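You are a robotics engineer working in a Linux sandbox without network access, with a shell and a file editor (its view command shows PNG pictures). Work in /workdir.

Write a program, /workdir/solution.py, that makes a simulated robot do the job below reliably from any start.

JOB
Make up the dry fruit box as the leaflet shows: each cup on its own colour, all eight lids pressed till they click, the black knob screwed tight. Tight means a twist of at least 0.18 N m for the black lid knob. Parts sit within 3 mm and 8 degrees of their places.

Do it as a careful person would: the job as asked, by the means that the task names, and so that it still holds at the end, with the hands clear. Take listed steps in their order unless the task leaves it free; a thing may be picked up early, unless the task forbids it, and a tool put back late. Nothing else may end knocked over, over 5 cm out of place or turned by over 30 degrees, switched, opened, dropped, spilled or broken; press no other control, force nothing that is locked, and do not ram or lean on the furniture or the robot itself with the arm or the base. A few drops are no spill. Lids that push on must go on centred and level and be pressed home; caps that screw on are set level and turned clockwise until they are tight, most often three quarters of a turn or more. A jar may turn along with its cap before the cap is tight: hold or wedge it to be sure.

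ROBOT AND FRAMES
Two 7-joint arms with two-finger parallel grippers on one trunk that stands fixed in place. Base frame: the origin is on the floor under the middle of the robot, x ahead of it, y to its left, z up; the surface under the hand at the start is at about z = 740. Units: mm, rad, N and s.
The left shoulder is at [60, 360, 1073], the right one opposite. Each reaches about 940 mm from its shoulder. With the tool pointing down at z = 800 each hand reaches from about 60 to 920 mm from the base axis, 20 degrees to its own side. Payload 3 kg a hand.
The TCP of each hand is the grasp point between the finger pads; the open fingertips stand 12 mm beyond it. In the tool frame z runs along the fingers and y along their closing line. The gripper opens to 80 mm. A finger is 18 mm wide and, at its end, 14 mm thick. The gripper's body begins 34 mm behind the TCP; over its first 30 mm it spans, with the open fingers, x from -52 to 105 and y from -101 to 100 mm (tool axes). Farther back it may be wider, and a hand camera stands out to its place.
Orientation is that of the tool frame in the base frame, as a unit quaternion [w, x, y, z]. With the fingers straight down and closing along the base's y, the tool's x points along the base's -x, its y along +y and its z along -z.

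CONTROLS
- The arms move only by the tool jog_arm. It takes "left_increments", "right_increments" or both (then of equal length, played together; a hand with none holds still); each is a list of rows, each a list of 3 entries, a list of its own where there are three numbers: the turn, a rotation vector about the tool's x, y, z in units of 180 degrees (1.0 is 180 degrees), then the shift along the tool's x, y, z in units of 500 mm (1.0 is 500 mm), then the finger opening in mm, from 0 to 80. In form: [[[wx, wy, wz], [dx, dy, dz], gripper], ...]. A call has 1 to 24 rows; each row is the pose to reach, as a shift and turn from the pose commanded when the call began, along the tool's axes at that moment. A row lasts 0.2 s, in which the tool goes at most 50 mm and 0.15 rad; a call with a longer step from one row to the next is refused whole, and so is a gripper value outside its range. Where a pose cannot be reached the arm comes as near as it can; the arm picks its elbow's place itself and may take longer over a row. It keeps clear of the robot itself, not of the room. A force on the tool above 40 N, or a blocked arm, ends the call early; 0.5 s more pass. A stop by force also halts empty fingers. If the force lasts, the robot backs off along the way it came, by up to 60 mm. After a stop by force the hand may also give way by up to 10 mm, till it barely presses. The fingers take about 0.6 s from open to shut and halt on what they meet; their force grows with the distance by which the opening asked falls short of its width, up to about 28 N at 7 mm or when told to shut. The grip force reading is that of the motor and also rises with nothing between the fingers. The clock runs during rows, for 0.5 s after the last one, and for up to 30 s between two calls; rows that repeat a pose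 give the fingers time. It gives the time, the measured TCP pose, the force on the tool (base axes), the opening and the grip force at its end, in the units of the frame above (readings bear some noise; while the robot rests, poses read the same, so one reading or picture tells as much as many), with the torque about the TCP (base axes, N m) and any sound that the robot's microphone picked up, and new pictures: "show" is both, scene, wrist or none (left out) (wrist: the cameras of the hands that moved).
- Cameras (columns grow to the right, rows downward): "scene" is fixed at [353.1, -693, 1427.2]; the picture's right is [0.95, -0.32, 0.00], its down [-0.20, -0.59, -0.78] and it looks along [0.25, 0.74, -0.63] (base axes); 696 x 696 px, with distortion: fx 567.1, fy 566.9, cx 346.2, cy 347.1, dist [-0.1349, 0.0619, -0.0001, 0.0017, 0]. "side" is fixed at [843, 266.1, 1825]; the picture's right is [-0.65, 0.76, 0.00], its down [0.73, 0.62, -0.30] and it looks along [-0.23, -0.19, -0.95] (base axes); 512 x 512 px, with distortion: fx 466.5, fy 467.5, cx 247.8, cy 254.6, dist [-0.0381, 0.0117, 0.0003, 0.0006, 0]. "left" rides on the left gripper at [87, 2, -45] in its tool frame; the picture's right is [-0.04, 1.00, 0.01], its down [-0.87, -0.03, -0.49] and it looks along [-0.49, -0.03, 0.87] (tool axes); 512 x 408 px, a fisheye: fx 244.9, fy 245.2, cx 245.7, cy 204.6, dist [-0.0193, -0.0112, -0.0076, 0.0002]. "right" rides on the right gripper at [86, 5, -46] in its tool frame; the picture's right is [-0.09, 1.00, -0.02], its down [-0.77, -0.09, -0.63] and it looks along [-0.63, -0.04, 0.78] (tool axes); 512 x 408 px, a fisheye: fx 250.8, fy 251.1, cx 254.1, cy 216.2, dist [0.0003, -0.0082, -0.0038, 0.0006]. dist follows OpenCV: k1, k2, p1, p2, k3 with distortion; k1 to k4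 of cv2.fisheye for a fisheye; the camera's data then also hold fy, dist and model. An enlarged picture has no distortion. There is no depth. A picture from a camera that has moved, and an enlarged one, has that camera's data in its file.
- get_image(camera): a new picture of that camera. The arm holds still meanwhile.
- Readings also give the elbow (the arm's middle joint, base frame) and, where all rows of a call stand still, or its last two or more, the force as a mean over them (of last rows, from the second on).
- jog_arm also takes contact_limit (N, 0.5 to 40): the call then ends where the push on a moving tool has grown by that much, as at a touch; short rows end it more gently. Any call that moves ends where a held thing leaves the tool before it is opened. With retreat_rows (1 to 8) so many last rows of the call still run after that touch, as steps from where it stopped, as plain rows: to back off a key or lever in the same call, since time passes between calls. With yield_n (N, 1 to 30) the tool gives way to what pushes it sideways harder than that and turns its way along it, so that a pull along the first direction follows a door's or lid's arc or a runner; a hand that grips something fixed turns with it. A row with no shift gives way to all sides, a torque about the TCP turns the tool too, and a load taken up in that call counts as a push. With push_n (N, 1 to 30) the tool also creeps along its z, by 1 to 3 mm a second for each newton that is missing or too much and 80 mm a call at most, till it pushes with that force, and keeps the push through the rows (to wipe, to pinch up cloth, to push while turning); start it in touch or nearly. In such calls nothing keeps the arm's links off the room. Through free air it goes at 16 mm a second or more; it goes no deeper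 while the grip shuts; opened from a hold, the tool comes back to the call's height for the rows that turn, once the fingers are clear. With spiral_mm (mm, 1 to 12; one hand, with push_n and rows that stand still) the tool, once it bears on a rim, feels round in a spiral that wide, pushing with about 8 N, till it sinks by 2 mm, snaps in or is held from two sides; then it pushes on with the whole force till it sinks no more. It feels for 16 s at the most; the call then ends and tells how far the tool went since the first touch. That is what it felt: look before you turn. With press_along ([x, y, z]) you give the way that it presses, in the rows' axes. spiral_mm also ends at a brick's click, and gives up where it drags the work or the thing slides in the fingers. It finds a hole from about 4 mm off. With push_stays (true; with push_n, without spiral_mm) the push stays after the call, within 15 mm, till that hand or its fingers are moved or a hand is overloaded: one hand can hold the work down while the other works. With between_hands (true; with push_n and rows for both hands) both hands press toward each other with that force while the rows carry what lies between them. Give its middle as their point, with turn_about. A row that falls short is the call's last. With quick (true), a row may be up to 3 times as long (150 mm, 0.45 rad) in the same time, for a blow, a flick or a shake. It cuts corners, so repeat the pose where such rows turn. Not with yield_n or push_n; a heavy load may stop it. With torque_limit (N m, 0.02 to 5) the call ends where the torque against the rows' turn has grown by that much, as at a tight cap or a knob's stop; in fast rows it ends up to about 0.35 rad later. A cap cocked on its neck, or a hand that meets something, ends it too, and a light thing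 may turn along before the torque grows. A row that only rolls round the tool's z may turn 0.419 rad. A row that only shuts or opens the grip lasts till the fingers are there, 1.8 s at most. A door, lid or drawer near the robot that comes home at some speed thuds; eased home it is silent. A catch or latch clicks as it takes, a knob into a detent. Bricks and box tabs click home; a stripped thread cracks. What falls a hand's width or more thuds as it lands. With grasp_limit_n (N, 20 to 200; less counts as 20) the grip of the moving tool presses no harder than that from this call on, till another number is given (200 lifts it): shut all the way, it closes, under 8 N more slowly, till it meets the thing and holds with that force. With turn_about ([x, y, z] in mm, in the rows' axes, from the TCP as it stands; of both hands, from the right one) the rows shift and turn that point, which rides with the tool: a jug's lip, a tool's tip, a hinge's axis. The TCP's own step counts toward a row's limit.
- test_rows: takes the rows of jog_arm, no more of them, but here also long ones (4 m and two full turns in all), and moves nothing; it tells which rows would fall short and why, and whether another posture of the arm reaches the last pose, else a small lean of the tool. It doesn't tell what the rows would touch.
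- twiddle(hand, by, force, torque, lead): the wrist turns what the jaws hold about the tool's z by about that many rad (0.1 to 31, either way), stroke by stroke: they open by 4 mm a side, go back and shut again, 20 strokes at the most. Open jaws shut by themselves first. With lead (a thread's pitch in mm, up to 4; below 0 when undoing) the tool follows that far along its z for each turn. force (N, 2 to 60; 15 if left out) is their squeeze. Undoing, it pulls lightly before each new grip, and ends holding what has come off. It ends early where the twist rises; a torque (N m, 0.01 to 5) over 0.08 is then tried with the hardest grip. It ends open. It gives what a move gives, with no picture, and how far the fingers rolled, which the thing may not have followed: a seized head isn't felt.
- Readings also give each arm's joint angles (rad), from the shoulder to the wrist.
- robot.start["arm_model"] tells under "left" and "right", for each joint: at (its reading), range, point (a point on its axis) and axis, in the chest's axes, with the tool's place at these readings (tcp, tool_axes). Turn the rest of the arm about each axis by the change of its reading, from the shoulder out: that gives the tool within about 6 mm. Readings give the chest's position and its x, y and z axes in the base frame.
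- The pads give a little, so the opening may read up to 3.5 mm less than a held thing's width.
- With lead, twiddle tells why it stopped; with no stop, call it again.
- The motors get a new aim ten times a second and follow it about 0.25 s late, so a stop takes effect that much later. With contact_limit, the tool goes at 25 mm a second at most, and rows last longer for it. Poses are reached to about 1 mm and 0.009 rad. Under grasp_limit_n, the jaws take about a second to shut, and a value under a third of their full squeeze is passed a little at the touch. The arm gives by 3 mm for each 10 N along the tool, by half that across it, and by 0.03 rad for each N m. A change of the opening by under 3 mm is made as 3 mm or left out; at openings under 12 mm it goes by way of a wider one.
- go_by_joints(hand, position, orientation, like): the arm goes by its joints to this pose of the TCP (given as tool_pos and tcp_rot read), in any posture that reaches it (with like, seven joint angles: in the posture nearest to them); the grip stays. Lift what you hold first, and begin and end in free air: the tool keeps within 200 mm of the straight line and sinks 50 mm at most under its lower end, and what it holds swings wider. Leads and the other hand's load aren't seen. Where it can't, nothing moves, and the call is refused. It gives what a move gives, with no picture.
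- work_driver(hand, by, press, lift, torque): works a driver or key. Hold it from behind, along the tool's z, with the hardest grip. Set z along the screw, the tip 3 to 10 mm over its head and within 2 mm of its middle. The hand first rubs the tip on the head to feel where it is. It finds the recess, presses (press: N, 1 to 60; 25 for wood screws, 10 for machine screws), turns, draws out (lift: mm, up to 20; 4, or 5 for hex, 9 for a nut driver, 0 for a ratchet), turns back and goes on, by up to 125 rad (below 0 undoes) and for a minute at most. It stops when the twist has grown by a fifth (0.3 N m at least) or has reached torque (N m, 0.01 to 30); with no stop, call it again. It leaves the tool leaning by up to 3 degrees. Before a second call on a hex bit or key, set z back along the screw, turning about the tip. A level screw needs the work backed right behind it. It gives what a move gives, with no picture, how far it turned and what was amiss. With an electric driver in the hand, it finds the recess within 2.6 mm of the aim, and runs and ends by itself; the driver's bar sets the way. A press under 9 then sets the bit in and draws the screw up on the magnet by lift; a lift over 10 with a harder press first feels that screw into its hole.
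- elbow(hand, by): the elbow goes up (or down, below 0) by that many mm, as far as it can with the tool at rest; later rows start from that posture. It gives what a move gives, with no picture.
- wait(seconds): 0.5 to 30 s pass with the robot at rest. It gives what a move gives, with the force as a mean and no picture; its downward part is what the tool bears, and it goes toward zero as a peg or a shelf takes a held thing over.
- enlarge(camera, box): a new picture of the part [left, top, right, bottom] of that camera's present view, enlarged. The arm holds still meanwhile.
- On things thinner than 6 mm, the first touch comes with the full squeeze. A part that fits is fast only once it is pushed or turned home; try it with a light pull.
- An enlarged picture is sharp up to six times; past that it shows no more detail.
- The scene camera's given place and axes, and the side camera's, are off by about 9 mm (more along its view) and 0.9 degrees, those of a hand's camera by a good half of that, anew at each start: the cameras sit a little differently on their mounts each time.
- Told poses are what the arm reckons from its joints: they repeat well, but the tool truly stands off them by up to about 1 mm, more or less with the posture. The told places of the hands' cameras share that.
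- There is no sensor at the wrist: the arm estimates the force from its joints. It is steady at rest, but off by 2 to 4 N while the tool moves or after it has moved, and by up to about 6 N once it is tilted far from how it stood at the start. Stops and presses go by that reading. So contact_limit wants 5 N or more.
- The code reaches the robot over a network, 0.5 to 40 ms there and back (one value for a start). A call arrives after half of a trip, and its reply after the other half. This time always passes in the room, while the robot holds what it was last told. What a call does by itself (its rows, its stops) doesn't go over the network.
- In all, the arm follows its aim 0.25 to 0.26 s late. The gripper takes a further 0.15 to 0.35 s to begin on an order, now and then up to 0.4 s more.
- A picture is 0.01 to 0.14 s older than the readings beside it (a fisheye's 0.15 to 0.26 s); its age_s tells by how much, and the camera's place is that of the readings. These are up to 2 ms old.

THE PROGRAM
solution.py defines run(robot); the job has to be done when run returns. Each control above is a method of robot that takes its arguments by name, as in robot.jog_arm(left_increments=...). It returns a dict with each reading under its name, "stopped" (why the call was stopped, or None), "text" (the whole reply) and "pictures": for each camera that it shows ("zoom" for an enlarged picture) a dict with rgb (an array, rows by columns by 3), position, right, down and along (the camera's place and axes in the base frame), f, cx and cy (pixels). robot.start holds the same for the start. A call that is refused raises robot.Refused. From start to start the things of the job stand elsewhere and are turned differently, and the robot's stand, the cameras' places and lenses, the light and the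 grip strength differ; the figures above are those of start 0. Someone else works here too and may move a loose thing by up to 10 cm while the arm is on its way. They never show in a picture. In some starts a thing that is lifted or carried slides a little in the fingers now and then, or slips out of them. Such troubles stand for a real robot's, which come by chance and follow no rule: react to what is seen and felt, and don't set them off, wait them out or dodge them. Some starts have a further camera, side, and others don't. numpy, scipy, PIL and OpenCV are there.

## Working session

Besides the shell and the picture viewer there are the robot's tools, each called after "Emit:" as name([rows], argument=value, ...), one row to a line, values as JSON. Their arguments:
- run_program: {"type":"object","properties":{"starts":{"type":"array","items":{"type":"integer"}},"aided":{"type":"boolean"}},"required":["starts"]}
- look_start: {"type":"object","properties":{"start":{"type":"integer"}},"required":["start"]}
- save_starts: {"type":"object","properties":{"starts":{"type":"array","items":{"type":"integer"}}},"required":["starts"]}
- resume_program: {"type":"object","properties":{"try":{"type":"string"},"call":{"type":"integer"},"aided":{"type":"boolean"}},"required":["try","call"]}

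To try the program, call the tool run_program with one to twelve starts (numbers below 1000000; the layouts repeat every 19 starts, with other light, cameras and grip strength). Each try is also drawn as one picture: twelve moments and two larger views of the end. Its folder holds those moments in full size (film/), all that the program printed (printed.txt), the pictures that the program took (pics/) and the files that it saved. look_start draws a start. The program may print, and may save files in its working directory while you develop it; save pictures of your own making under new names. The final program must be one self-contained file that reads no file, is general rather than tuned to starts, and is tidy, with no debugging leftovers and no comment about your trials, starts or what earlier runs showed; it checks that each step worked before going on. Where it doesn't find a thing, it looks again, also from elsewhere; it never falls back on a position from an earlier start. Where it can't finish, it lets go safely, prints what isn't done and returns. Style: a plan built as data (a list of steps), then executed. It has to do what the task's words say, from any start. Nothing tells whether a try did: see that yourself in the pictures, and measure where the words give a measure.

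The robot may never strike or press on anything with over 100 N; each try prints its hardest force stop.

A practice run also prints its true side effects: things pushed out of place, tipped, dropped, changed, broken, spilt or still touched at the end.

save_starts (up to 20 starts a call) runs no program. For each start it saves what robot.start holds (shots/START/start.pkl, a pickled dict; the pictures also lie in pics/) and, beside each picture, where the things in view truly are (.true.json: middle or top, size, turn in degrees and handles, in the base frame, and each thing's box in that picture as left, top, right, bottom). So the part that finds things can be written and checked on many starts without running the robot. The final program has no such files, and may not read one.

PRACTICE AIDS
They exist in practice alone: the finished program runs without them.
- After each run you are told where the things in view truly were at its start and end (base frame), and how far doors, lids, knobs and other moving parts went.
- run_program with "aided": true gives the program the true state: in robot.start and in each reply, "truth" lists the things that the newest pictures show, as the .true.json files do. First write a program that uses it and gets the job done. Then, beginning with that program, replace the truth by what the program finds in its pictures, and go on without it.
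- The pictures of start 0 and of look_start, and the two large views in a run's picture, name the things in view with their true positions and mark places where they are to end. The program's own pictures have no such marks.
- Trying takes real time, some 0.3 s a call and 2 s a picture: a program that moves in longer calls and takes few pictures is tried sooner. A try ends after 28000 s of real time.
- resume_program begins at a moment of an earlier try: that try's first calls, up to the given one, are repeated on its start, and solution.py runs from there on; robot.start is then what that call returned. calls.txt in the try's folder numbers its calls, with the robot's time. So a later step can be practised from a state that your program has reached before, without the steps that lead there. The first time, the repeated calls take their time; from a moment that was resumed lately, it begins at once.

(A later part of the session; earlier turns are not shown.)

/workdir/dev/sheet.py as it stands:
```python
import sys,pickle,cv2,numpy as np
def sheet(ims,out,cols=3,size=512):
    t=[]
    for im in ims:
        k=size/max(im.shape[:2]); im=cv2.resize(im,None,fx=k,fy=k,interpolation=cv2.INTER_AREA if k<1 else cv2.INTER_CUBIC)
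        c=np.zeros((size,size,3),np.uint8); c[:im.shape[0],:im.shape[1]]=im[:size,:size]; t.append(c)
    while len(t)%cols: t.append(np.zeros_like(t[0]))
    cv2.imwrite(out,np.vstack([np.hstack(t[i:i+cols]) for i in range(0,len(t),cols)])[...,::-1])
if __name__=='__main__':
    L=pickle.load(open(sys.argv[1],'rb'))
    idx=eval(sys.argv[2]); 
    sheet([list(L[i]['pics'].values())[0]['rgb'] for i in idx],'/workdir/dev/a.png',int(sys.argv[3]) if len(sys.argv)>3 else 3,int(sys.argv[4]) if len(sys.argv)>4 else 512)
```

Emit:
run_program(starts=[2001,2017,2003,2004,2005,2006,2008,2009,2010,2013,2012,2007])

```text
start 2001: the program ran to its end; ended at 882 s after 452 calls; force stops 0; side effects: none; picture: runs/026_start2001/film.png
truly, at the start (base frame, mm): red cashew cup middle [612.0, -334.0, 774.0], turned -6.0 degrees; blue almond cup middle [446.0, -395.0, 774.0], turned -165.0 degrees; yellow raisin cup middle [414.0, -283.0, 774.0], turned 158.0 degrees; purple pistachio cup middle [502.0, -229.0, 774.0], turned 39.0 degrees; orange cardamom cup middle [474.0, -299.0, 774.0], turned -13.0 degrees; green melon seed cup middle [352.0, -437.0, 774.0], turned 28.0 degrees; white date cup middle [528.0, -482.0, 774.0], turned 109.0 degrees; brass knob collar middle [353.0, -191.0, 763.0], turned 29.0 degrees; small clear cup lid middle [663.0, 10.0, 769.0], turned -39.0 degrees; small clear cup lid middle [597.0, 43.0, 769.0], turned 38.0 degrees; small clear cup lid middle [523.0, 285.0, 769.0], turned 12.0 degrees; small clear cup lid middle [497.0, 194.0, 769.0], turned 81.0 degrees; small clear cup lid middle [488.0, 115.0, 769.0], turned 123.0 degrees; small clear cup lid middle [464.0, 9.0, 769.0], turned 51.0 degrees; small clear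 cup lid middle [323.0, -302.0, 769.0], turned -170.0 degrees; large window lid middle [639.0, 178.0, 773.0], turned 83.0 degrees
truly, at the end (base frame, mm): red cashew cup middle [581.0, -98.0, 777.0], turned -1.0 degrees; blue almond cup middle [636.0, -113.0, 777.0], turned 173.0 degrees; yellow raisin cup middle [595.0, -153.0, 777.0], turned 100.0 degrees; purple pistachio cup middle [540.0, -138.0, 777.0], turned 20.0 degrees; orange cardamom cup middle [526.0, -83.0, 777.0], turned -41.0 degrees; green melon seed cup middle [566.0, -43.0, 777.0], turned 40.0 degrees; white date cup middle [622.0, -58.0, 777.0], turned 170.0 degrees; brass knob collar middle [581.0, -98.0, 824.0], turned 35.0 degrees; small clear cup lid middle [581.0, -98.0, 799.0], turned -59.0 degrees; small clear cup lid middle [636.0, -113.0, 799.0], turned -13.0 degrees; small clear cup lid middle [566.0, -43.0, 799.0], turned -26.0 degrees; small clear cup lid middle [526.0, -83.0, 799.0], turned 96.0 degrees; small clear cup lid middle [540.0, -138.0, 799.0], turned 130.0 degrees; small clear cup lid middle [595.0, -153.0, 799.0], turned 18.0 degrees; small clear cup lid middle [622.0, -58.0, 799.0], turned -139.0 degrees; large window lid middle [581.0, -98.0, 822.0], turned 79.0 degrees
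green cup: it did not come up with the hand
green cup: the right hand did not get to where it was sent: stopped in row 3 (right hand): the held thing left the tool; the commanded pose is now the measured one
knob: twist 0.50 N m
The box is made up.

start 2017: the program ran to its end; ended at 881 s after 472 calls; force stops 0; side effects: none; picture: runs/026_start2017/film.png
truly, at the start (base frame, mm): red cashew cup middle [717.0, -178.0, 762.0], turned 136.0 degrees; blue almond cup middle [372.0, 467.0, 762.0], turned -99.0 degrees; yellow raisin cup middle [511.0, -274.0, 762.0], turned 118.0 degrees; purple pistachio cup middle [440.0, -146.0, 762.0], turned 69.0 degrees; orange cardamom cup middle [582.0, -145.0, 762.0], turned 152.0 degrees; green melon seed cup middle [417.0, 43.0, 762.0], turned -49.0 degrees; white date cup middle [653.0, -136.0, 762.0], turned -91.0 degrees; brass knob collar middle [434.0, -314.0, 746.0], turned 88.0 degrees; small clear cup lid middle [602.0, 278.0, 757.0], turned -1.0 degrees; small clear cup lid middle [530.0, 271.0, 757.0], turned -121.0 degrees; small clear cup lid middle [601.0, -236.0, 757.0], turned -46.0 degrees; small clear cup lid middle [394.0, 339.0, 757.0], turned 37.0 degrees; small clear cup lid middle [443.0, 270.0, 757.0], turned 109.0 degrees; small clear cup lid middle [426.0, 198.0, 757.0], turned -10.0 degrees; small clear cup lid middle [620.0, -26.0, 757.0], turned -34.0 degrees; large window lid middle [546.0, 423.0, 761.0], turned 157.0 degrees
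truly, at the end (base frame, mm): red cashew cup middle [575.0, 117.0, 766.0], turned 141.0 degrees; blue almond cup middle [639.0, 126.0, 766.0], turned 44.0 degrees; yellow raisin cup middle [615.0, 67.0, 766.0], turned 81.0 degrees; purple pistachio cup middle [552.0, 58.0, 766.0], turned 122.0 degrees; orange cardamom cup middle [513.0, 107.0, 766.0], turned 147.0 degrees; green melon seed cup middle [536.0, 166.0, 766.0], turned -108.0 degrees; white date cup middle [600.0, 176.0, 766.0], turned -17.0 degrees; brass knob collar middle [576.0, 117.0, 818.0], turned 169.0 degrees; small clear cup lid middle [615.0, 67.0, 790.0], turned 78.0 degrees; small clear cup lid middle [639.0, 126.0, 790.0], turned -54.0 degrees; small clear cup lid middle [536.0, 166.0, 790.0], turned -56.0 degrees; small clear cup lid middle [600.0, 176.0, 790.0], turned 37.0 degrees; small clear cup lid middle [513.0, 107.0, 790.0], turned 108.0 degrees; small clear cup lid middle [552.0, 58.0, 790.0], turned 27.0 degrees; small clear cup lid middle [575.0, 117.0, 790.0], turned -127.0 degrees; large window lid middle [576.0, 117.0, 815.0], turned 152.0 degrees
blue cup: the left hand did not get to where it was sent: out of reach
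green cup: it is no longer where it was
knob: the left hand did not get to where it was sent: out of reach
knob: twist 0.31 N m
The box is made up.

start 2003: the program ran to its end; ended at 771 s after 396 calls; force stops 0; side effects: none; picture: runs/026_start2003/film.png
truly, at the start (base frame, mm): red cashew cup middle [603.0, -212.0, 765.0], turned -70.0 degrees; blue almond cup middle [690.0, -275.0, 765.0], turned 64.0 degrees; yellow raisin cup middle [482.0, -343.0, 765.0], turned -26.0 degrees; purple pistachio cup middle [499.0, -211.0, 765.0], turned -165.0 degrees; orange cardamom cup middle [688.0, -465.0, 765.0], turned -42.0 degrees; green melon seed cup middle [610.0, -304.0, 765.0], turned -151.0 degrees; white date cup middle [576.0, -383.0, 765.0], turned 148.0 degrees; brass knob collar middle [423.0, -131.0, 749.0], turned -105.0 degrees; small clear cup lid middle [716.0, 62.0, 760.0], turned 138.0 degrees; small clear cup lid middle [632.0, 69.0, 760.0], turned -74.0 degrees; small clear cup lid middle [523.0, 268.0, 760.0], turned -134.0 degrees; small clear cup lid middle [523.0, 188.0, 760.0], turned 57.0 degrees; small clear cup lid middle [531.0, 114.0, 760.0], turned -57.0 degrees; small clear cup lid middle [496.0, 10.0, 760.0], turned 52.0 degrees; small clear cup lid middle [479.0, -84.0, 760.0], turned 118.0 degrees; large window lid middle [683.0, 209.0, 765.0], turned -142.0 degrees
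truly, at the end (base frame, mm): red cashew cup middle [635.0, -82.0, 769.0], turned -147.0 degrees; blue almond cup middle [699.0, -87.0, 769.0], turned 75.0 degrees; yellow raisin cup middle [664.0, -140.0, 769.0], turned 78.0 degrees; purple pistachio cup middle [600.0, -136.0, 769.0], turned -123.0 degrees; orange cardamom cup middle [573.0, -78.0, 769.0], turned -67.0 degrees; green melon seed cup middle [608.0, -25.0, 769.0], turned -33.0 degrees; white date cup middle [672.0, -29.0, 769.0], turned -155.0 degrees; brass knob collar middle [636.0, -83.0, 821.0], turned -100.0 degrees; small clear cup lid middle [664.0, -140.0, 793.0], turned -139.0 degrees; small clear cup lid middle [635.0, -82.0, 793.0], turned 0.0 degrees; small clear cup lid middle [608.0, -25.0, 793.0], turned -157.0 degrees; small clear cup lid middle [672.0, -29.0, 793.0], turned 73.0 degrees; small clear cup lid middle [573.0, -78.0, 793.0], turned -76.0 degrees; small clear cup lid middle [600.0, -136.0, 793.0], turned 80.0 degrees; small clear cup lid middle [699.0, -87.0, 793.0], turned 112.0 degrees; large window lid middle [636.0, -82.0, 818.0], turned -149.0 degrees
knob: twist 0.43 N m
The box is made up.

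start 2004: the program ran to its end; ended at 801 s after 408 calls; force stops 0; side effects: none; picture: runs/026_start2004/film.png
truly, at the start (base frame, mm): red cashew cup middle [780.0, -181.0, 777.0], turned 0.0 degrees; blue almond cup middle [653.0, -267.0, 777.0], turned 20.0 degrees; yellow raisin cup middle [734.0, -269.0, 777.0], turned 88.0 degrees; purple pistachio cup middle [573.0, -333.0, 777.0], turned 130.0 degrees; orange cardamom cup middle [757.0, -426.0, 765.0], turned 95.0 degrees; green melon seed cup middle [707.0, -171.0, 777.0], turned -79.0 degrees; white date cup middle [589.0, -152.0, 777.0], turned 160.0 degrees; brass knob collar middle [512.0, -30.0, 766.0], turned -72.0 degrees; small clear cup lid middle [793.0, 117.0, 772.0], turned 85.0 degrees; small clear cup lid middle [724.0, 150.0, 772.0], turned 153.0 degrees; small clear cup lid middle [612.0, 454.0, 767.0], turned 161.0 degrees; small clear cup lid middle [608.0, 296.0, 772.0], turned 171.0 degrees; small clear cup lid middle [590.0, 203.0, 772.0], turned -6.0 degrees; small clear cup lid middle [575.0, 130.0, 772.0], turned -35.0 degrees; small clear cup lid middle [541.0, 29.0, 772.0], turned 130.0 degrees; large window lid middle [773.0, 307.0, 777.0], turned -108.0 degrees
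truly, at the end (base frame, mm): red cashew cup middle [716.0, 10.0, 781.0], turned -13.0 degrees; blue almond cup middle [774.0, 2.0, 781.0], turned 10.0 degrees; yellow raisin cup middle [738.0, -44.0, 781.0], turned -175.0 degrees; purple pistachio cup middle [681.0, -36.0, 781.0], turned 159.0 degrees; orange cardamom cup middle [659.0, 18.0, 781.0], turned 87.0 degrees; green melon seed cup middle [695.0, 63.0, 781.0], turned 32.0 degrees; white date cup middle [752.0, 56.0, 781.0], turned 25.0 degrees; brass knob collar middle [716.0, 10.0, 828.0], turned -69.0 degrees; small clear cup lid middle [716.0, 10.0, 802.0], turned -179.0 degrees; small clear cup lid middle [774.0, 2.0, 802.0], turned -168.0 degrees; small clear cup lid middle [695.0, 63.0, 802.0], turned 42.0 degrees; small clear cup lid middle [752.0, 56.0, 802.0], turned -173.0 degrees; small clear cup lid middle [659.0, 18.0, 802.0], turned -17.0 degrees; small clear cup lid middle [681.0, -36.0, 802.0], turned -18.0 degrees; small clear cup lid middle [738.0, -44.0, 802.0], turned 98.0 degrees; large window lid middle [716.0, 10.0, 825.0], turned -113.0 degrees
red cup: the fingers met something on their way down
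red cup: it is no longer where it was
knob: twist 0.38 N m
The box is made up.

start 2005: the program ran to its end; ended at 737 s after 395 calls; force stops 0; side effects: none; picture: runs/026_start2005/film.png
truly, at the start (base frame, mm): red cashew cup middle [590.0, 9.0, 766.0], turned 31.0 degrees; blue almond cup middle [687.0, -103.0, 766.0], turned -134.0 degrees; yellow raisin cup middle [526.0, -11.0, 766.0], turned 65.0 degrees; purple pistachio cup middle [597.0, -102.0, 766.0], turned -141.0 degrees; orange cardamom cup middle [499.0, -97.0, 766.0], turned 113.0 degrees; green melon seed cup middle [575.0, 89.0, 766.0], turned 124.0 degrees; white date cup middle [692.0, 42.0, 766.0], turned 136.0 degrees; brass knob collar middle [424.0, 130.0, 755.0], turned 117.0 degrees; small clear cup lid middle [653.0, 383.0, 761.0], turned -137.0 degrees; small clear cup lid middle [571.0, 384.0, 761.0], turned 136.0 degrees; small clear cup lid middle [383.0, 573.0, 761.0], turned 40.0 degrees; small clear cup lid middle [432.0, 474.0, 761.0], turned 130.0 degrees; small clear cup lid middle [439.0, 388.0, 761.0], turned -36.0 degrees; small clear cup lid middle [445.0, 285.0, 761.0], turned 11.0 degrees; small clear cup lid middle [447.0, 199.0, 761.0], turned -14.0 degrees; large window lid middle [564.0, 549.0, 766.0], turned -2.0 degrees
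truly, at the end (base frame, mm): red cashew cup middle [603.0, 246.0, 770.0], turned 23.0 degrees; blue almond cup middle [666.0, 250.0, 770.0], turned -117.0 degrees; yellow raisin cup middle [638.0, 194.0, 770.0], turned 4.0 degrees; purple pistachio cup middle [575.0, 190.0, 770.0], turned -88.0 degrees; orange cardamom cup middle [540.0, 241.0, 770.0], turned 109.0 degrees; green melon seed cup middle [567.0, 298.0, 770.0], turned 45.0 degrees; white date cup middle [630.0, 302.0, 770.0], turned 30.0 degrees; brass knob collar middle [603.0, 246.0, 821.0], turned 114.0 degrees; small clear cup lid middle [666.0, 250.0, 794.0], turned -156.0 degrees; small clear cup lid middle [603.0, 246.0, 794.0], turned -160.0 degrees; small clear cup lid middle [567.0, 298.0, 794.0], turned 11.0 degrees; small clear cup lid middle [630.0, 302.0, 794.0], turned 155.0 degrees; small clear cup lid middle [540.0, 241.0, 794.0], turned -21.0 degrees; small clear cup lid middle [575.0, 190.0, 794.0], turned 42.0 degrees; small clear cup lid middle [638.0, 194.0, 794.0], turned -42.0 degrees; large window lid middle [603.0, 246.0, 818.0], turned -10.0 degrees
red cup: it is no longer where it was
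knob: twist 0.37 N m
The box is made up.

start 2006: the program ran to its end; ended at 814 s after 399 calls; force stops 1, the hardest at 40 N; side effects: none; picture: runs/026_start2006/film.png
truly, at the start (base frame, mm): red cashew cup middle [731.0, -198.0, 763.0], turned 175.0 degrees; blue almond cup middle [551.0, 75.0, 763.0], turned -55.0 degrees; yellow raisin cup middle [690.0, 137.0, 763.0], turned 79.0 degrees; purple pistachio cup middle [766.0, 107.0, 763.0], turned -69.0 degrees; orange cardamom cup middle [555.0, -296.0, 763.0], turned 55.0 degrees; green melon seed cup middle [585.0, 234.0, 763.0], turned 114.0 degrees; white date cup middle [523.0, -190.0, 763.0], turned 3.0 degrees; brass knob collar middle [527.0, -84.0, 752.0], turned 95.0 degrees; small clear cup lid middle [595.0, -399.0, 758.0], turned 144.0 degrees; small clear cup lid middle [555.0, -15.0, 758.0], turned 125.0 degrees; small clear cup lid middle [555.0, 320.0, 758.0], turned 66.0 degrees; small clear cup lid middle [690.0, -375.0, 758.0], turned 151.0 degrees; small clear cup lid middle [592.0, 142.0, 758.0], turned -122.0 degrees; small clear cup lid middle [787.0, -360.0, 758.0], turned 47.0 degrees; small clear cup lid middle [679.0, -255.0, 758.0], turned -117.0 degrees; large window lid middle [750.0, 262.0, 762.0], turned 116.0 degrees
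truly, at the end (base frame, mm): red cashew cup middle [717.0, -29.0, 766.0], turned 105.0 degrees; blue almond cup middle [778.0, -33.0, 766.0], turned -53.0 degrees; yellow raisin cup middle [743.0, -84.0, 766.0], turned 28.0 degrees; purple pistachio cup middle [682.0, -79.0, 766.0], turned -57.0 degrees; orange cardamom cup middle [656.0, -24.0, 766.0], turned 41.0 degrees; green melon seed cup middle [690.0, 26.0, 766.0], turned 52.0 degrees; white date cup middle [751.0, 22.0, 766.0], turned 79.0 degrees; brass knob collar middle [717.0, -28.0, 816.0], turned 93.0 degrees; small clear cup lid middle [690.0, 26.0, 789.0], turned 115.0 degrees; small clear cup lid middle [717.0, -29.0, 789.0], turned 127.0 degrees; small clear cup lid middle [751.0, 22.0, 789.0], turned 97.0 degrees; small clear cup lid middle [656.0, -24.0, 789.0], turned 150.0 degrees; small clear cup lid middle [778.0, -33.0, 789.0], turned -118.0 degrees; small clear cup lid middle [682.0, -79.0, 789.0], turned 74.0 degrees; small clear cup lid middle [743.0, -84.0, 789.0], turned -157.0 degrees; large window lid middle [716.0, -29.0, 814.0], turned 123.0 degrees
knob: twist 0.31 N m
The box is made up.

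start 2008: the program ran to its end; ended at 786 s after 391 calls; force stops 0; side effects: none; picture: runs/026_start2008/film.png
truly, at the start (base frame, mm): red cashew cup middle [625.0, -288.0, 768.0], turned 10.0 degrees; blue almond cup middle [727.0, -24.0, 768.0], turned 123.0 degrees; yellow raisin cup middle [543.0, -140.0, 768.0], turned 70.0 degrees; purple pistachio cup middle [529.0, -73.0, 768.0], turned 40.0 degrees; orange cardamom cup middle [752.0, -240.0, 768.0], turned 132.0 degrees; green melon seed cup middle [600.0, -51.0, 768.0], turned -88.0 degrees; white date cup middle [641.0, -223.0, 768.0], turned -48.0 degrees; brass knob collar middle [475.0, -180.0, 757.0], turned 22.0 degrees; small clear cup lid middle [664.0, 262.0, 763.0], turned 18.0 degrees; small clear cup lid middle [568.0, 258.0, 763.0], turned -63.0 degrees; small clear cup lid middle [345.0, 514.0, 758.0], turned -163.0 degrees; small clear cup lid middle [451.0, 376.0, 763.0], turned 154.0 degrees; small clear cup lid middle [448.0, 294.0, 763.0], turned -6.0 degrees; small clear cup lid middle [482.0, 175.0, 763.0], turned 112.0 degrees; small clear cup lid middle [447.0, 100.0, 763.0], turned 144.0 degrees; large window lid middle [582.0, 443.0, 768.0], turned -170.0 degrees
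truly, at the end (base frame, mm): red cashew cup middle [620.0, 122.0, 772.0], turned -23.0 degrees; blue almond cup middle [681.0, 133.0, 772.0], turned 141.0 degrees; yellow raisin cup middle [661.0, 75.0, 772.0], turned 42.0 degrees; purple pistachio cup middle [600.0, 64.0, 772.0], turned 92.0 degrees; orange cardamom cup middle [560.0, 110.0, 772.0], turned 133.0 degrees; green melon seed cup middle [580.0, 169.0, 772.0], turned -137.0 degrees; white date cup middle [641.0, 181.0, 772.0], turned 30.0 degrees; brass knob collar middle [620.0, 122.0, 822.0], turned 21.0 degrees; small clear cup lid middle [661.0, 75.0, 795.0], turned -44.0 degrees; small clear cup lid middle [681.0, 133.0, 795.0], turned -11.0 degrees; small clear cup lid middle [580.0, 169.0, 795.0], turned -143.0 degrees; small clear cup lid middle [641.0, 181.0, 795.0], turned -169.0 degrees; small clear cup lid middle [560.0, 110.0, 795.0], turned -8.0 degrees; small clear cup lid middle [620.0, 122.0, 795.0], turned 117.0 degrees; small clear cup lid middle [600.0, 64.0, 795.0], turned 175.0 degrees; large window lid middle [620.0, 122.0, 819.0], turned -176.0 degrees
knob: twist 0.39 N m
The box is made up.

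start 2009: the program ran to its end; ended at 756 s after 390 calls; force stops 0; side effects: none; picture: runs/026_start2009/film.png
truly, at the start (base frame, mm): red cashew cup middle [665.0, 422.0, 775.0], turned -174.0 degrees; blue almond cup middle [553.0, 89.0, 775.0], turned 29.0 degrees; yellow raisin cup middle [459.0, 422.0, 775.0], turned 174.0 degrees; purple pistachio cup middle [577.0, 425.0, 775.0], turned -57.0 degrees; orange cardamom cup middle [621.0, -135.0, 775.0], turned -170.0 degrees; green melon seed cup middle [647.0, -19.0, 775.0], turned 158.0 degrees; white date cup middle [750.0, -69.0, 775.0], turned -78.0 degrees; brass knob collar middle [459.0, -47.0, 753.0], turned -136.0 degrees; small clear cup lid middle [636.0, 80.0, 770.0], turned 141.0 degrees; small clear cup lid middle [706.0, 123.0, 770.0], turned 51.0 degrees; small clear cup lid middle [406.0, 643.0, 770.0], turned 34.0 degrees; small clear cup lid middle [405.0, 569.0, 770.0], turned 46.0 degrees; small clear cup lid middle [553.0, 5.0, 770.0], turned 140.0 degrees; small clear cup lid middle [446.0, 339.0, 770.0], turned 142.0 degrees; small clear cup lid middle [438.0, 198.0, 770.0], turned -16.0 degrees; large window lid middle [591.0, 573.0, 774.0], turned -165.0 degrees
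truly, at the end (base frame, mm): red cashew cup middle [626.0, 271.0, 779.0], turned -99.0 degrees; blue almond cup middle [687.0, 281.0, 779.0], turned 13.0 degrees; yellow raisin cup middle [665.0, 224.0, 779.0], turned 145.0 degrees; purple pistachio cup middle [604.0, 214.0, 779.0], turned 47.0 degrees; orange cardamom cup middle [565.0, 260.0, 779.0], turned -179.0 degrees; green melon seed cup middle [587.0, 318.0, 779.0], turned 100.0 degrees; white date cup middle [648.0, 329.0, 779.0], turned 11.0 degrees; brass knob collar middle [626.0, 271.0, 829.0], turned -139.0 degrees; small clear cup lid middle [604.0, 214.0, 802.0], turned -140.0 degrees; small clear cup lid middle [626.0, 271.0, 802.0], turned 64.0 degrees; small clear cup lid middle [587.0, 318.0, 802.0], turned 13.0 degrees; small clear cup lid middle [648.0, 329.0, 802.0], turned 78.0 degrees; small clear cup lid middle [565.0, 260.0, 802.0], turned 136.0 degrees; small clear cup lid middle [687.0, 281.0, 802.0], turned 142.0 degrees; small clear cup lid middle [665.0, 224.0, 802.0], turned -30.0 degrees; large window lid middle [626.0, 271.0, 826.0], turned -172.0 degrees
knob: twist 0.44 N m
The box is made up.

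start 2010: the program ran to its end; ended at 810 s after 400 calls; force stops 0; side effects: none; picture: runs/026_start2010/film.png
truly, at the start (base frame, mm): red cashew cup middle [650.0, -103.0, 758.0], turned -107.0 degrees; blue almond cup middle [590.0, -158.0, 758.0], turned 139.0 degrees; yellow raisin cup middle [459.0, 96.0, 758.0], turned 152.0 degrees; purple pistachio cup middle [474.0, 331.0, 758.0], turned 69.0 degrees; orange cardamom cup middle [604.0, -354.0, 752.0], turned 178.0 degrees; green melon seed cup middle [620.0, 196.0, 758.0], turned 47.0 degrees; white date cup middle [522.0, -149.0, 758.0], turned -118.0 degrees; brass knob collar middle [409.0, -311.0, 747.0], turned 128.0 degrees; small clear cup lid middle [491.0, 177.0, 753.0], turned -146.0 degrees; small clear cup lid middle [679.0, -308.0, 753.0], turned -63.0 degrees; small clear cup lid middle [461.0, 488.0, 749.0], turned -54.0 degrees; small clear cup lid middle [697.0, 214.0, 753.0], turned 97.0 degrees; small clear cup lid middle [514.0, 257.0, 753.0], turned 159.0 degrees; small clear cup lid middle [592.0, -265.0, 753.0], turned -44.0 degrees; small clear cup lid middle [724.0, -126.0, 753.0], turned -41.0 degrees; large window lid middle [663.0, 381.0, 757.0], turned -36.0 degrees
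truly, at the end (base frame, mm): red cashew cup middle [630.0, 65.0, 761.0], turned -100.0 degrees; blue almond cup middle [688.0, 60.0, 761.0], turned 130.0 degrees; yellow raisin cup middle [656.0, 12.0, 761.0], turned 88.0 degrees; purple pistachio cup middle [598.0, 16.0, 761.0], turned 110.0 degrees; orange cardamom cup middle [572.0, 68.0, 761.0], turned 81.0 degrees; green melon seed cup middle [604.0, 116.0, 761.0], turned 36.0 degrees; white date cup middle [662.0, 113.0, 761.0], turned 128.0 degrees; brass knob collar middle [630.0, 64.0, 809.0], turned 143.0 degrees; small clear cup lid middle [688.0, 60.0, 783.0], turned -140.0 degrees; small clear cup lid middle [662.0, 113.0, 783.0], turned -29.0 degrees; small clear cup lid middle [604.0, 116.0, 783.0], turned -6.0 degrees; small clear cup lid middle [630.0, 65.0, 783.0], turned -175.0 degrees; small clear cup lid middle [598.0, 16.0, 783.0], turned -175.0 degrees; small clear cup lid middle [572.0, 68.0, 783.0], turned -38.0 degrees; small clear cup lid middle [656.0, 12.0, 783.0], turned -71.0 degrees; large window lid middle [630.0, 65.0, 806.0], turned -29.0 degrees
knob: twist 0.36 N m
The box is made up.

start 2013: the program ran to its end; ended at 929 s after 447 calls; force stops 0; side effects: none; picture: runs/026_start2013/film.png
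truly, at the start (base frame, mm): red cashew cup middle [496.0, -35.0, 764.0], turned 29.0 degrees; blue almond cup middle [595.0, 0.0, 764.0], turned -41.0 degrees; yellow raisin cup middle [617.0, -86.0, 764.0], turned 105.0 degrees; purple pistachio cup middle [530.0, -171.0, 764.0], turned -34.0 degrees; orange cardamom cup middle [805.0, -236.0, 759.0], turned 156.0 degrees; green melon seed cup middle [702.0, -46.0, 764.0], turned 115.0 degrees; white date cup middle [651.0, -210.0, 764.0], turned 140.0 degrees; brass knob collar middle [428.0, -55.0, 754.0], turned -101.0 degrees; small clear cup lid middle [627.0, 252.0, 760.0], turned 84.0 degrees; small clear cup lid middle [541.0, 263.0, 760.0], turned -45.0 degrees; small clear cup lid middle [284.0, 465.0, 754.0], turned 58.0 degrees; small clear cup lid middle [411.0, 324.0, 760.0], turned -95.0 degrees; small clear cup lid middle [410.0, 253.0, 760.0], turned -110.0 degrees; small clear cup lid middle [424.0, 186.0, 760.0], turned -74.0 degrees; small clear cup lid middle [425.0, 109.0, 760.0], turned 140.0 degrees; large window lid middle [547.0, 400.0, 764.0], turned -93.0 degrees
truly, at the end (base frame, mm): red cashew cup middle [588.0, 129.0, 768.0], turned 6.0 degrees; blue almond cup middle [644.0, 139.0, 768.0], turned -99.0 degrees; yellow raisin cup middle [625.0, 85.0, 768.0], turned 52.0 degrees; purple pistachio cup middle [569.0, 75.0, 768.0], turned 19.0 degrees; orange cardamom cup middle [531.0, 119.0, 768.0], turned -138.0 degrees; green melon seed cup middle [550.0, 172.0, 768.0], turned -120.0 degrees; white date cup middle [607.0, 183.0, 768.0], turned -138.0 degrees; brass knob collar middle [588.0, 129.0, 815.0], turned -105.0 degrees; small clear cup lid middle [588.0, 129.0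, 790.0], turned 171.0 degrees; small clear cup lid middle [644.0, 139.0, 790.0], turned 21.0 degrees; small clear cup lid middle [550.0, 172.0, 790.0], turned 44.0 degrees; small clear cup lid middle [607.0, 183.0, 790.0], turned -64.0 degrees; small clear cup lid middle [531.0, 119.0, 790.0], turned -124.0 degrees; small clear cup lid middle [569.0, 75.0, 790.0], turned -45.0 degrees; small clear cup lid middle [625.0, 85.0, 790.0], turned 114.0 degrees; large window lid middle [588.0, 129.0, 812.0], turned -86.0 degrees
finding the box: the box is not to be seen
finding the box: the box is not to be seen
orange cup: the right hand did not get to where it was sent: stopped in row 11 (right hand): the held thing left the tool; the commanded pose is now the measured one
knob: twist 0.30 N m
The box is made up.

start 2012: the program ran to its end; ended at 1167 s after 657 calls; force stops 0; side effects: none; picture: runs/026_start2012/film.png
truly, at the start (base frame, mm): red cashew cup middle [711.0, -537.0, 768.0], turned 10.0 degrees; blue almond cup middle [804.0, -363.0, 768.0], turned 165.0 degrees; yellow raisin cup middle [588.0, -248.0, 768.0], turned 16.0 degrees; purple pistachio cup middle [507.0, -377.0, 768.0], turned -35.0 degrees; orange cardamom cup middle [805.0, -439.0, 765.0], turned -5.0 degrees; green melon seed cup middle [659.0, -348.0, 768.0], turned -135.0 degrees; white date cup middle [594.0, -521.0, 768.0], turned 170.0 degrees; brass knob collar middle [576.0, -180.0, 757.0], turned 160.0 degrees; small clear cup lid middle [831.0, -4.0, 763.0], turned 137.0 degrees; small clear cup lid middle [755.0, 10.0, 763.0], turned -98.0 degrees; small clear cup lid middle [617.0, 256.0, 762.0], turned 81.0 degrees; small clear cup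 lid middle [644.0, 149.0, 763.0], turned 170.0 degrees; small clear cup lid middle [639.0, 57.0, 763.0], turned 10.0 degrees; small clear cup lid middle [625.0, -21.0, 763.0], turned 70.0 degrees; small clear cup lid middle [536.0, -97.0, 761.0], turned 170.0 degrees; large window lid middle [819.0, 156.0, 768.0], turned 14.0 degrees
truly, at the end (base frame, mm): red cashew cup middle [738.0, -129.0, 772.0], turned 10.0 degrees; blue almond cup middle [801.0, -145.0, 772.0], turned -159.0 degrees; yellow raisin cup middle [755.0, -193.0, 772.0], turned 105.0 degrees; purple pistachio cup middle [691.0, -176.0, 772.0], turned -4.0 degrees; orange cardamom cup middle [674.0, -114.0, 772.0], turned -59.0 degrees; green melon seed cup middle [720.0, -66.0, 772.0], turned -28.0 degrees; white date cup middle [783.0, -83.0, 772.0], turned -132.0 degrees; brass knob collar middle [737.0, -130.0, 826.0], turned 142.0 degrees; small clear cup lid middle [801.0, -145.0, 797.0], turned -169.0 degrees; small clear cup lid middle [738.0, -129.0, 797.0], turned -33.0 degrees; small clear cup lid middle [720.0, -66.0, 797.0], turned 47.0 degrees; small clear cup lid middle [783.0, -83.0, 797.0], turned 168.0 degrees; small clear cup lid middle [674.0, -114.0, 797.0], turned 45.0 degrees; small clear cup lid middle [755.0, -193.0, 797.0], turned 70.0 degrees; small clear cup lid middle [691.0, -176.0, 797.0], turned -179.0 degrees; large window lid middle [738.0, -130.0, 823.0], turned -14.0 degrees
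orange cup: the right hand did not get to where it was sent: stopped in row 4 (right hand): the held thing left the tool; the commanded pose is now the measured one
orange cup: it is no longer where it was
knob: twist 0.30 N m
The box is made up.

start 2007: the program ran to its end; ended at 820 s after 412 calls; force stops 0; side effects: none; picture: runs/026_start2007/film.png
truly, at the start (base frame, mm): red cashew cup middle [671.0, -255.0, 761.0], turned -171.0 degrees; blue almond cup middle [833.0, 83.0, 761.0], turned -164.0 degrees; yellow raisin cup middle [687.0, -178.0, 761.0], turned 92.0 degrees; purple pistachio cup middle [649.0, 394.0, 761.0], turned -111.0 degrees; orange cardamom cup middle [557.0, -42.0, 761.0], turned 100.0 degrees; green melon seed cup middle [726.0, -330.0, 761.0], turned -179.0 degrees; white date cup middle [668.0, -439.0, 761.0], turned 173.0 degrees; brass knob collar middle [509.0, -103.0, 749.0], turned -94.0 degrees; small clear cup lid middle [634.0, 189.0, 756.0], turned -6.0 degrees; small clear cup lid middle [745.0, 129.0, 756.0], turned -132.0 degrees; small clear cup lid middle [573.0, -208.0, 756.0], turned -80.0 degrees; small clear cup lid middle [639.0, 277.0, 756.0], turned 78.0 degrees; small clear cup lid middle [786.0, -239.0, 756.0], turned -158.0 degrees; small clear cup lid middle [577.0, 82.0, 756.0], turned -150.0 degrees; small clear cup lid middle [744.0, -407.0, 756.0], turned -122.0 degrees; large window lid middle [800.0, 269.0, 760.0], turned 170.0 degrees
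truly, at the end (base frame, mm): red cashew cup middle [730.0, -39.0, 765.0], turned 154.0 degrees; blue almond cup middle [793.0, -57.0, 765.0], turned -104.0 degrees; yellow raisin cup middle [746.0, -102.0, 765.0], turned 127.0 degrees; purple pistachio cup middle [684.0, -85.0, 765.0], turned -77.0 degrees; orange cardamom cup middle [668.0, -21.0, 765.0], turned 74.0 degrees; green melon seed cup middle [714.0, 25.0, 765.0], turned -77.0 degrees; white date cup middle [777.0, 7.0, 765.0], turned -144.0 degrees; brass knob collar middle [730.0, -39.0, 818.0], turned -96.0 degrees; small clear cup lid middle [668.0, -21.0, 789.0], turned 3.0 degrees; small clear cup lid middle [730.0, -39.0, 789.0], turned -69.0 degrees; small clear cup lid middle [684.0, -85.0, 789.0], turned -84.0 degrees; small clear cup lid middle [777.0, 7.0, 789.0], turned 90.0 degrees; small clear cup lid middle [746.0, -102.0, 789.0], turned -159.0 degrees; small clear cup lid middle [793.0, -57.0, 789.0], turned -144.0 degrees; small clear cup lid middle [714.0, 25.0, 789.0], turned -152.0 degrees; large window lid middle [730.0, -39.0, 815.0], turned 169.0 degrees
knob: twist 0.40 N m
The box is made up.
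```

```bash
cd /workdir; cp solution.py dev/builds/026.py; cp solution.py dev/final_026.py; ls runs/026_start2013/film; ls runs/026_start2013/pics | head -40 | tr '\n' ' '; head -12 runs/026_start2013/calls.txt | cut -c1-200; grep -n -i 'force\|40 N' runs/026_start2006/calls.txt | grep -v changed | cut -c1-300 | head; python3 -c "
import cv2; print(cv2.imread('runs/026_start2013/film.png').shape)"
```

```text
00_0s.png
01_30s.png
02_78s.png
03_111s.png
04_160s.png
05_209s.png
06_297s.png
07_368s.png
08_507s.png
09_626s.png
10_838s.png
11_929s.png
000_left.json 000_left.png 000_right.json 000_right.png 000_scene.json 000_scene.png 000_side.json 000_side.png 004_left.json 004_left.png 008_right.json 008_right.png 012_left.json 012_left.png 016_right.json 016_right.png 018_right.json 018_right.png 022_left.json 022_left.png 026_right.json 026_right.png 030_left.json 030_left.png 034_right.json 034_right.png 037_right.json 037_right.png 041_left.json 041_left.png 045_right.json 045_right.png 049_left.json 049_left.png 053_right.json 053_right.png 057_zoom.json 057_zoom.png 060_zoom.json 060_zoom.png 1 2.8 s jog_arm
2 6.7 s jog_arm
3 6.7 s get_image
4 11.3 s jog_arm
5 15.2 s jog_arm
6 15.3 s get_image
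7 19.1 s jog_arm
8 22.8 s jog_arm
9 22.8 s get_image
10 26.4 s jog_arm
11 30.3 s jog_arm
12 30.3 s get_image
(1000, 1280, 3)
```

```bash
cd /workdir/dev; cat > ends.py <<'EOF'
import cv2,glob,sys,numpy as np
t=[]
for d in sorted(glob.glob(f'/workdir/runs/{sys.argv[1]}_*')):
    im=cv2.imread(d+'/film.png'); c=cv2.resize(im[540:],None,fx=.52,fy=.52,interpolation=cv2.INTER_AREA); cv2.putText(c,d[-4:],(5,40),0,.8,(0,0,255),2); t.append(c)
while len(t)%3: t.append(0*t[0])
cv2.imwrite('/tmp/e.png',np.vstack([np.hstack(t[i:i+3]) for i in range(0,len(t),3)]))
EOF
python3 ends.py 026; python3 - <<'EOF'
import cv2,glob
from sheet import sheet
f=sorted(glob.glob('/workdir/runs/026_start2013/pics/0[0-5]*.png'))[4:]
sheet([cv2.imread(x)[...,::-1] for x in f[:5]+f[13:16]],'/tmp/s.png',4,480)
EOF
grep -c . ../runs/026_start2006/calls.txt; grep -v 'jog_arm$\|enlarge$\|get_image$' ../runs/026_start2006/calls.txt | cut -c1-200 | grep -v changed | head
```

```text
399
380 714.3 s twiddle
381 791.6 s twiddle
```

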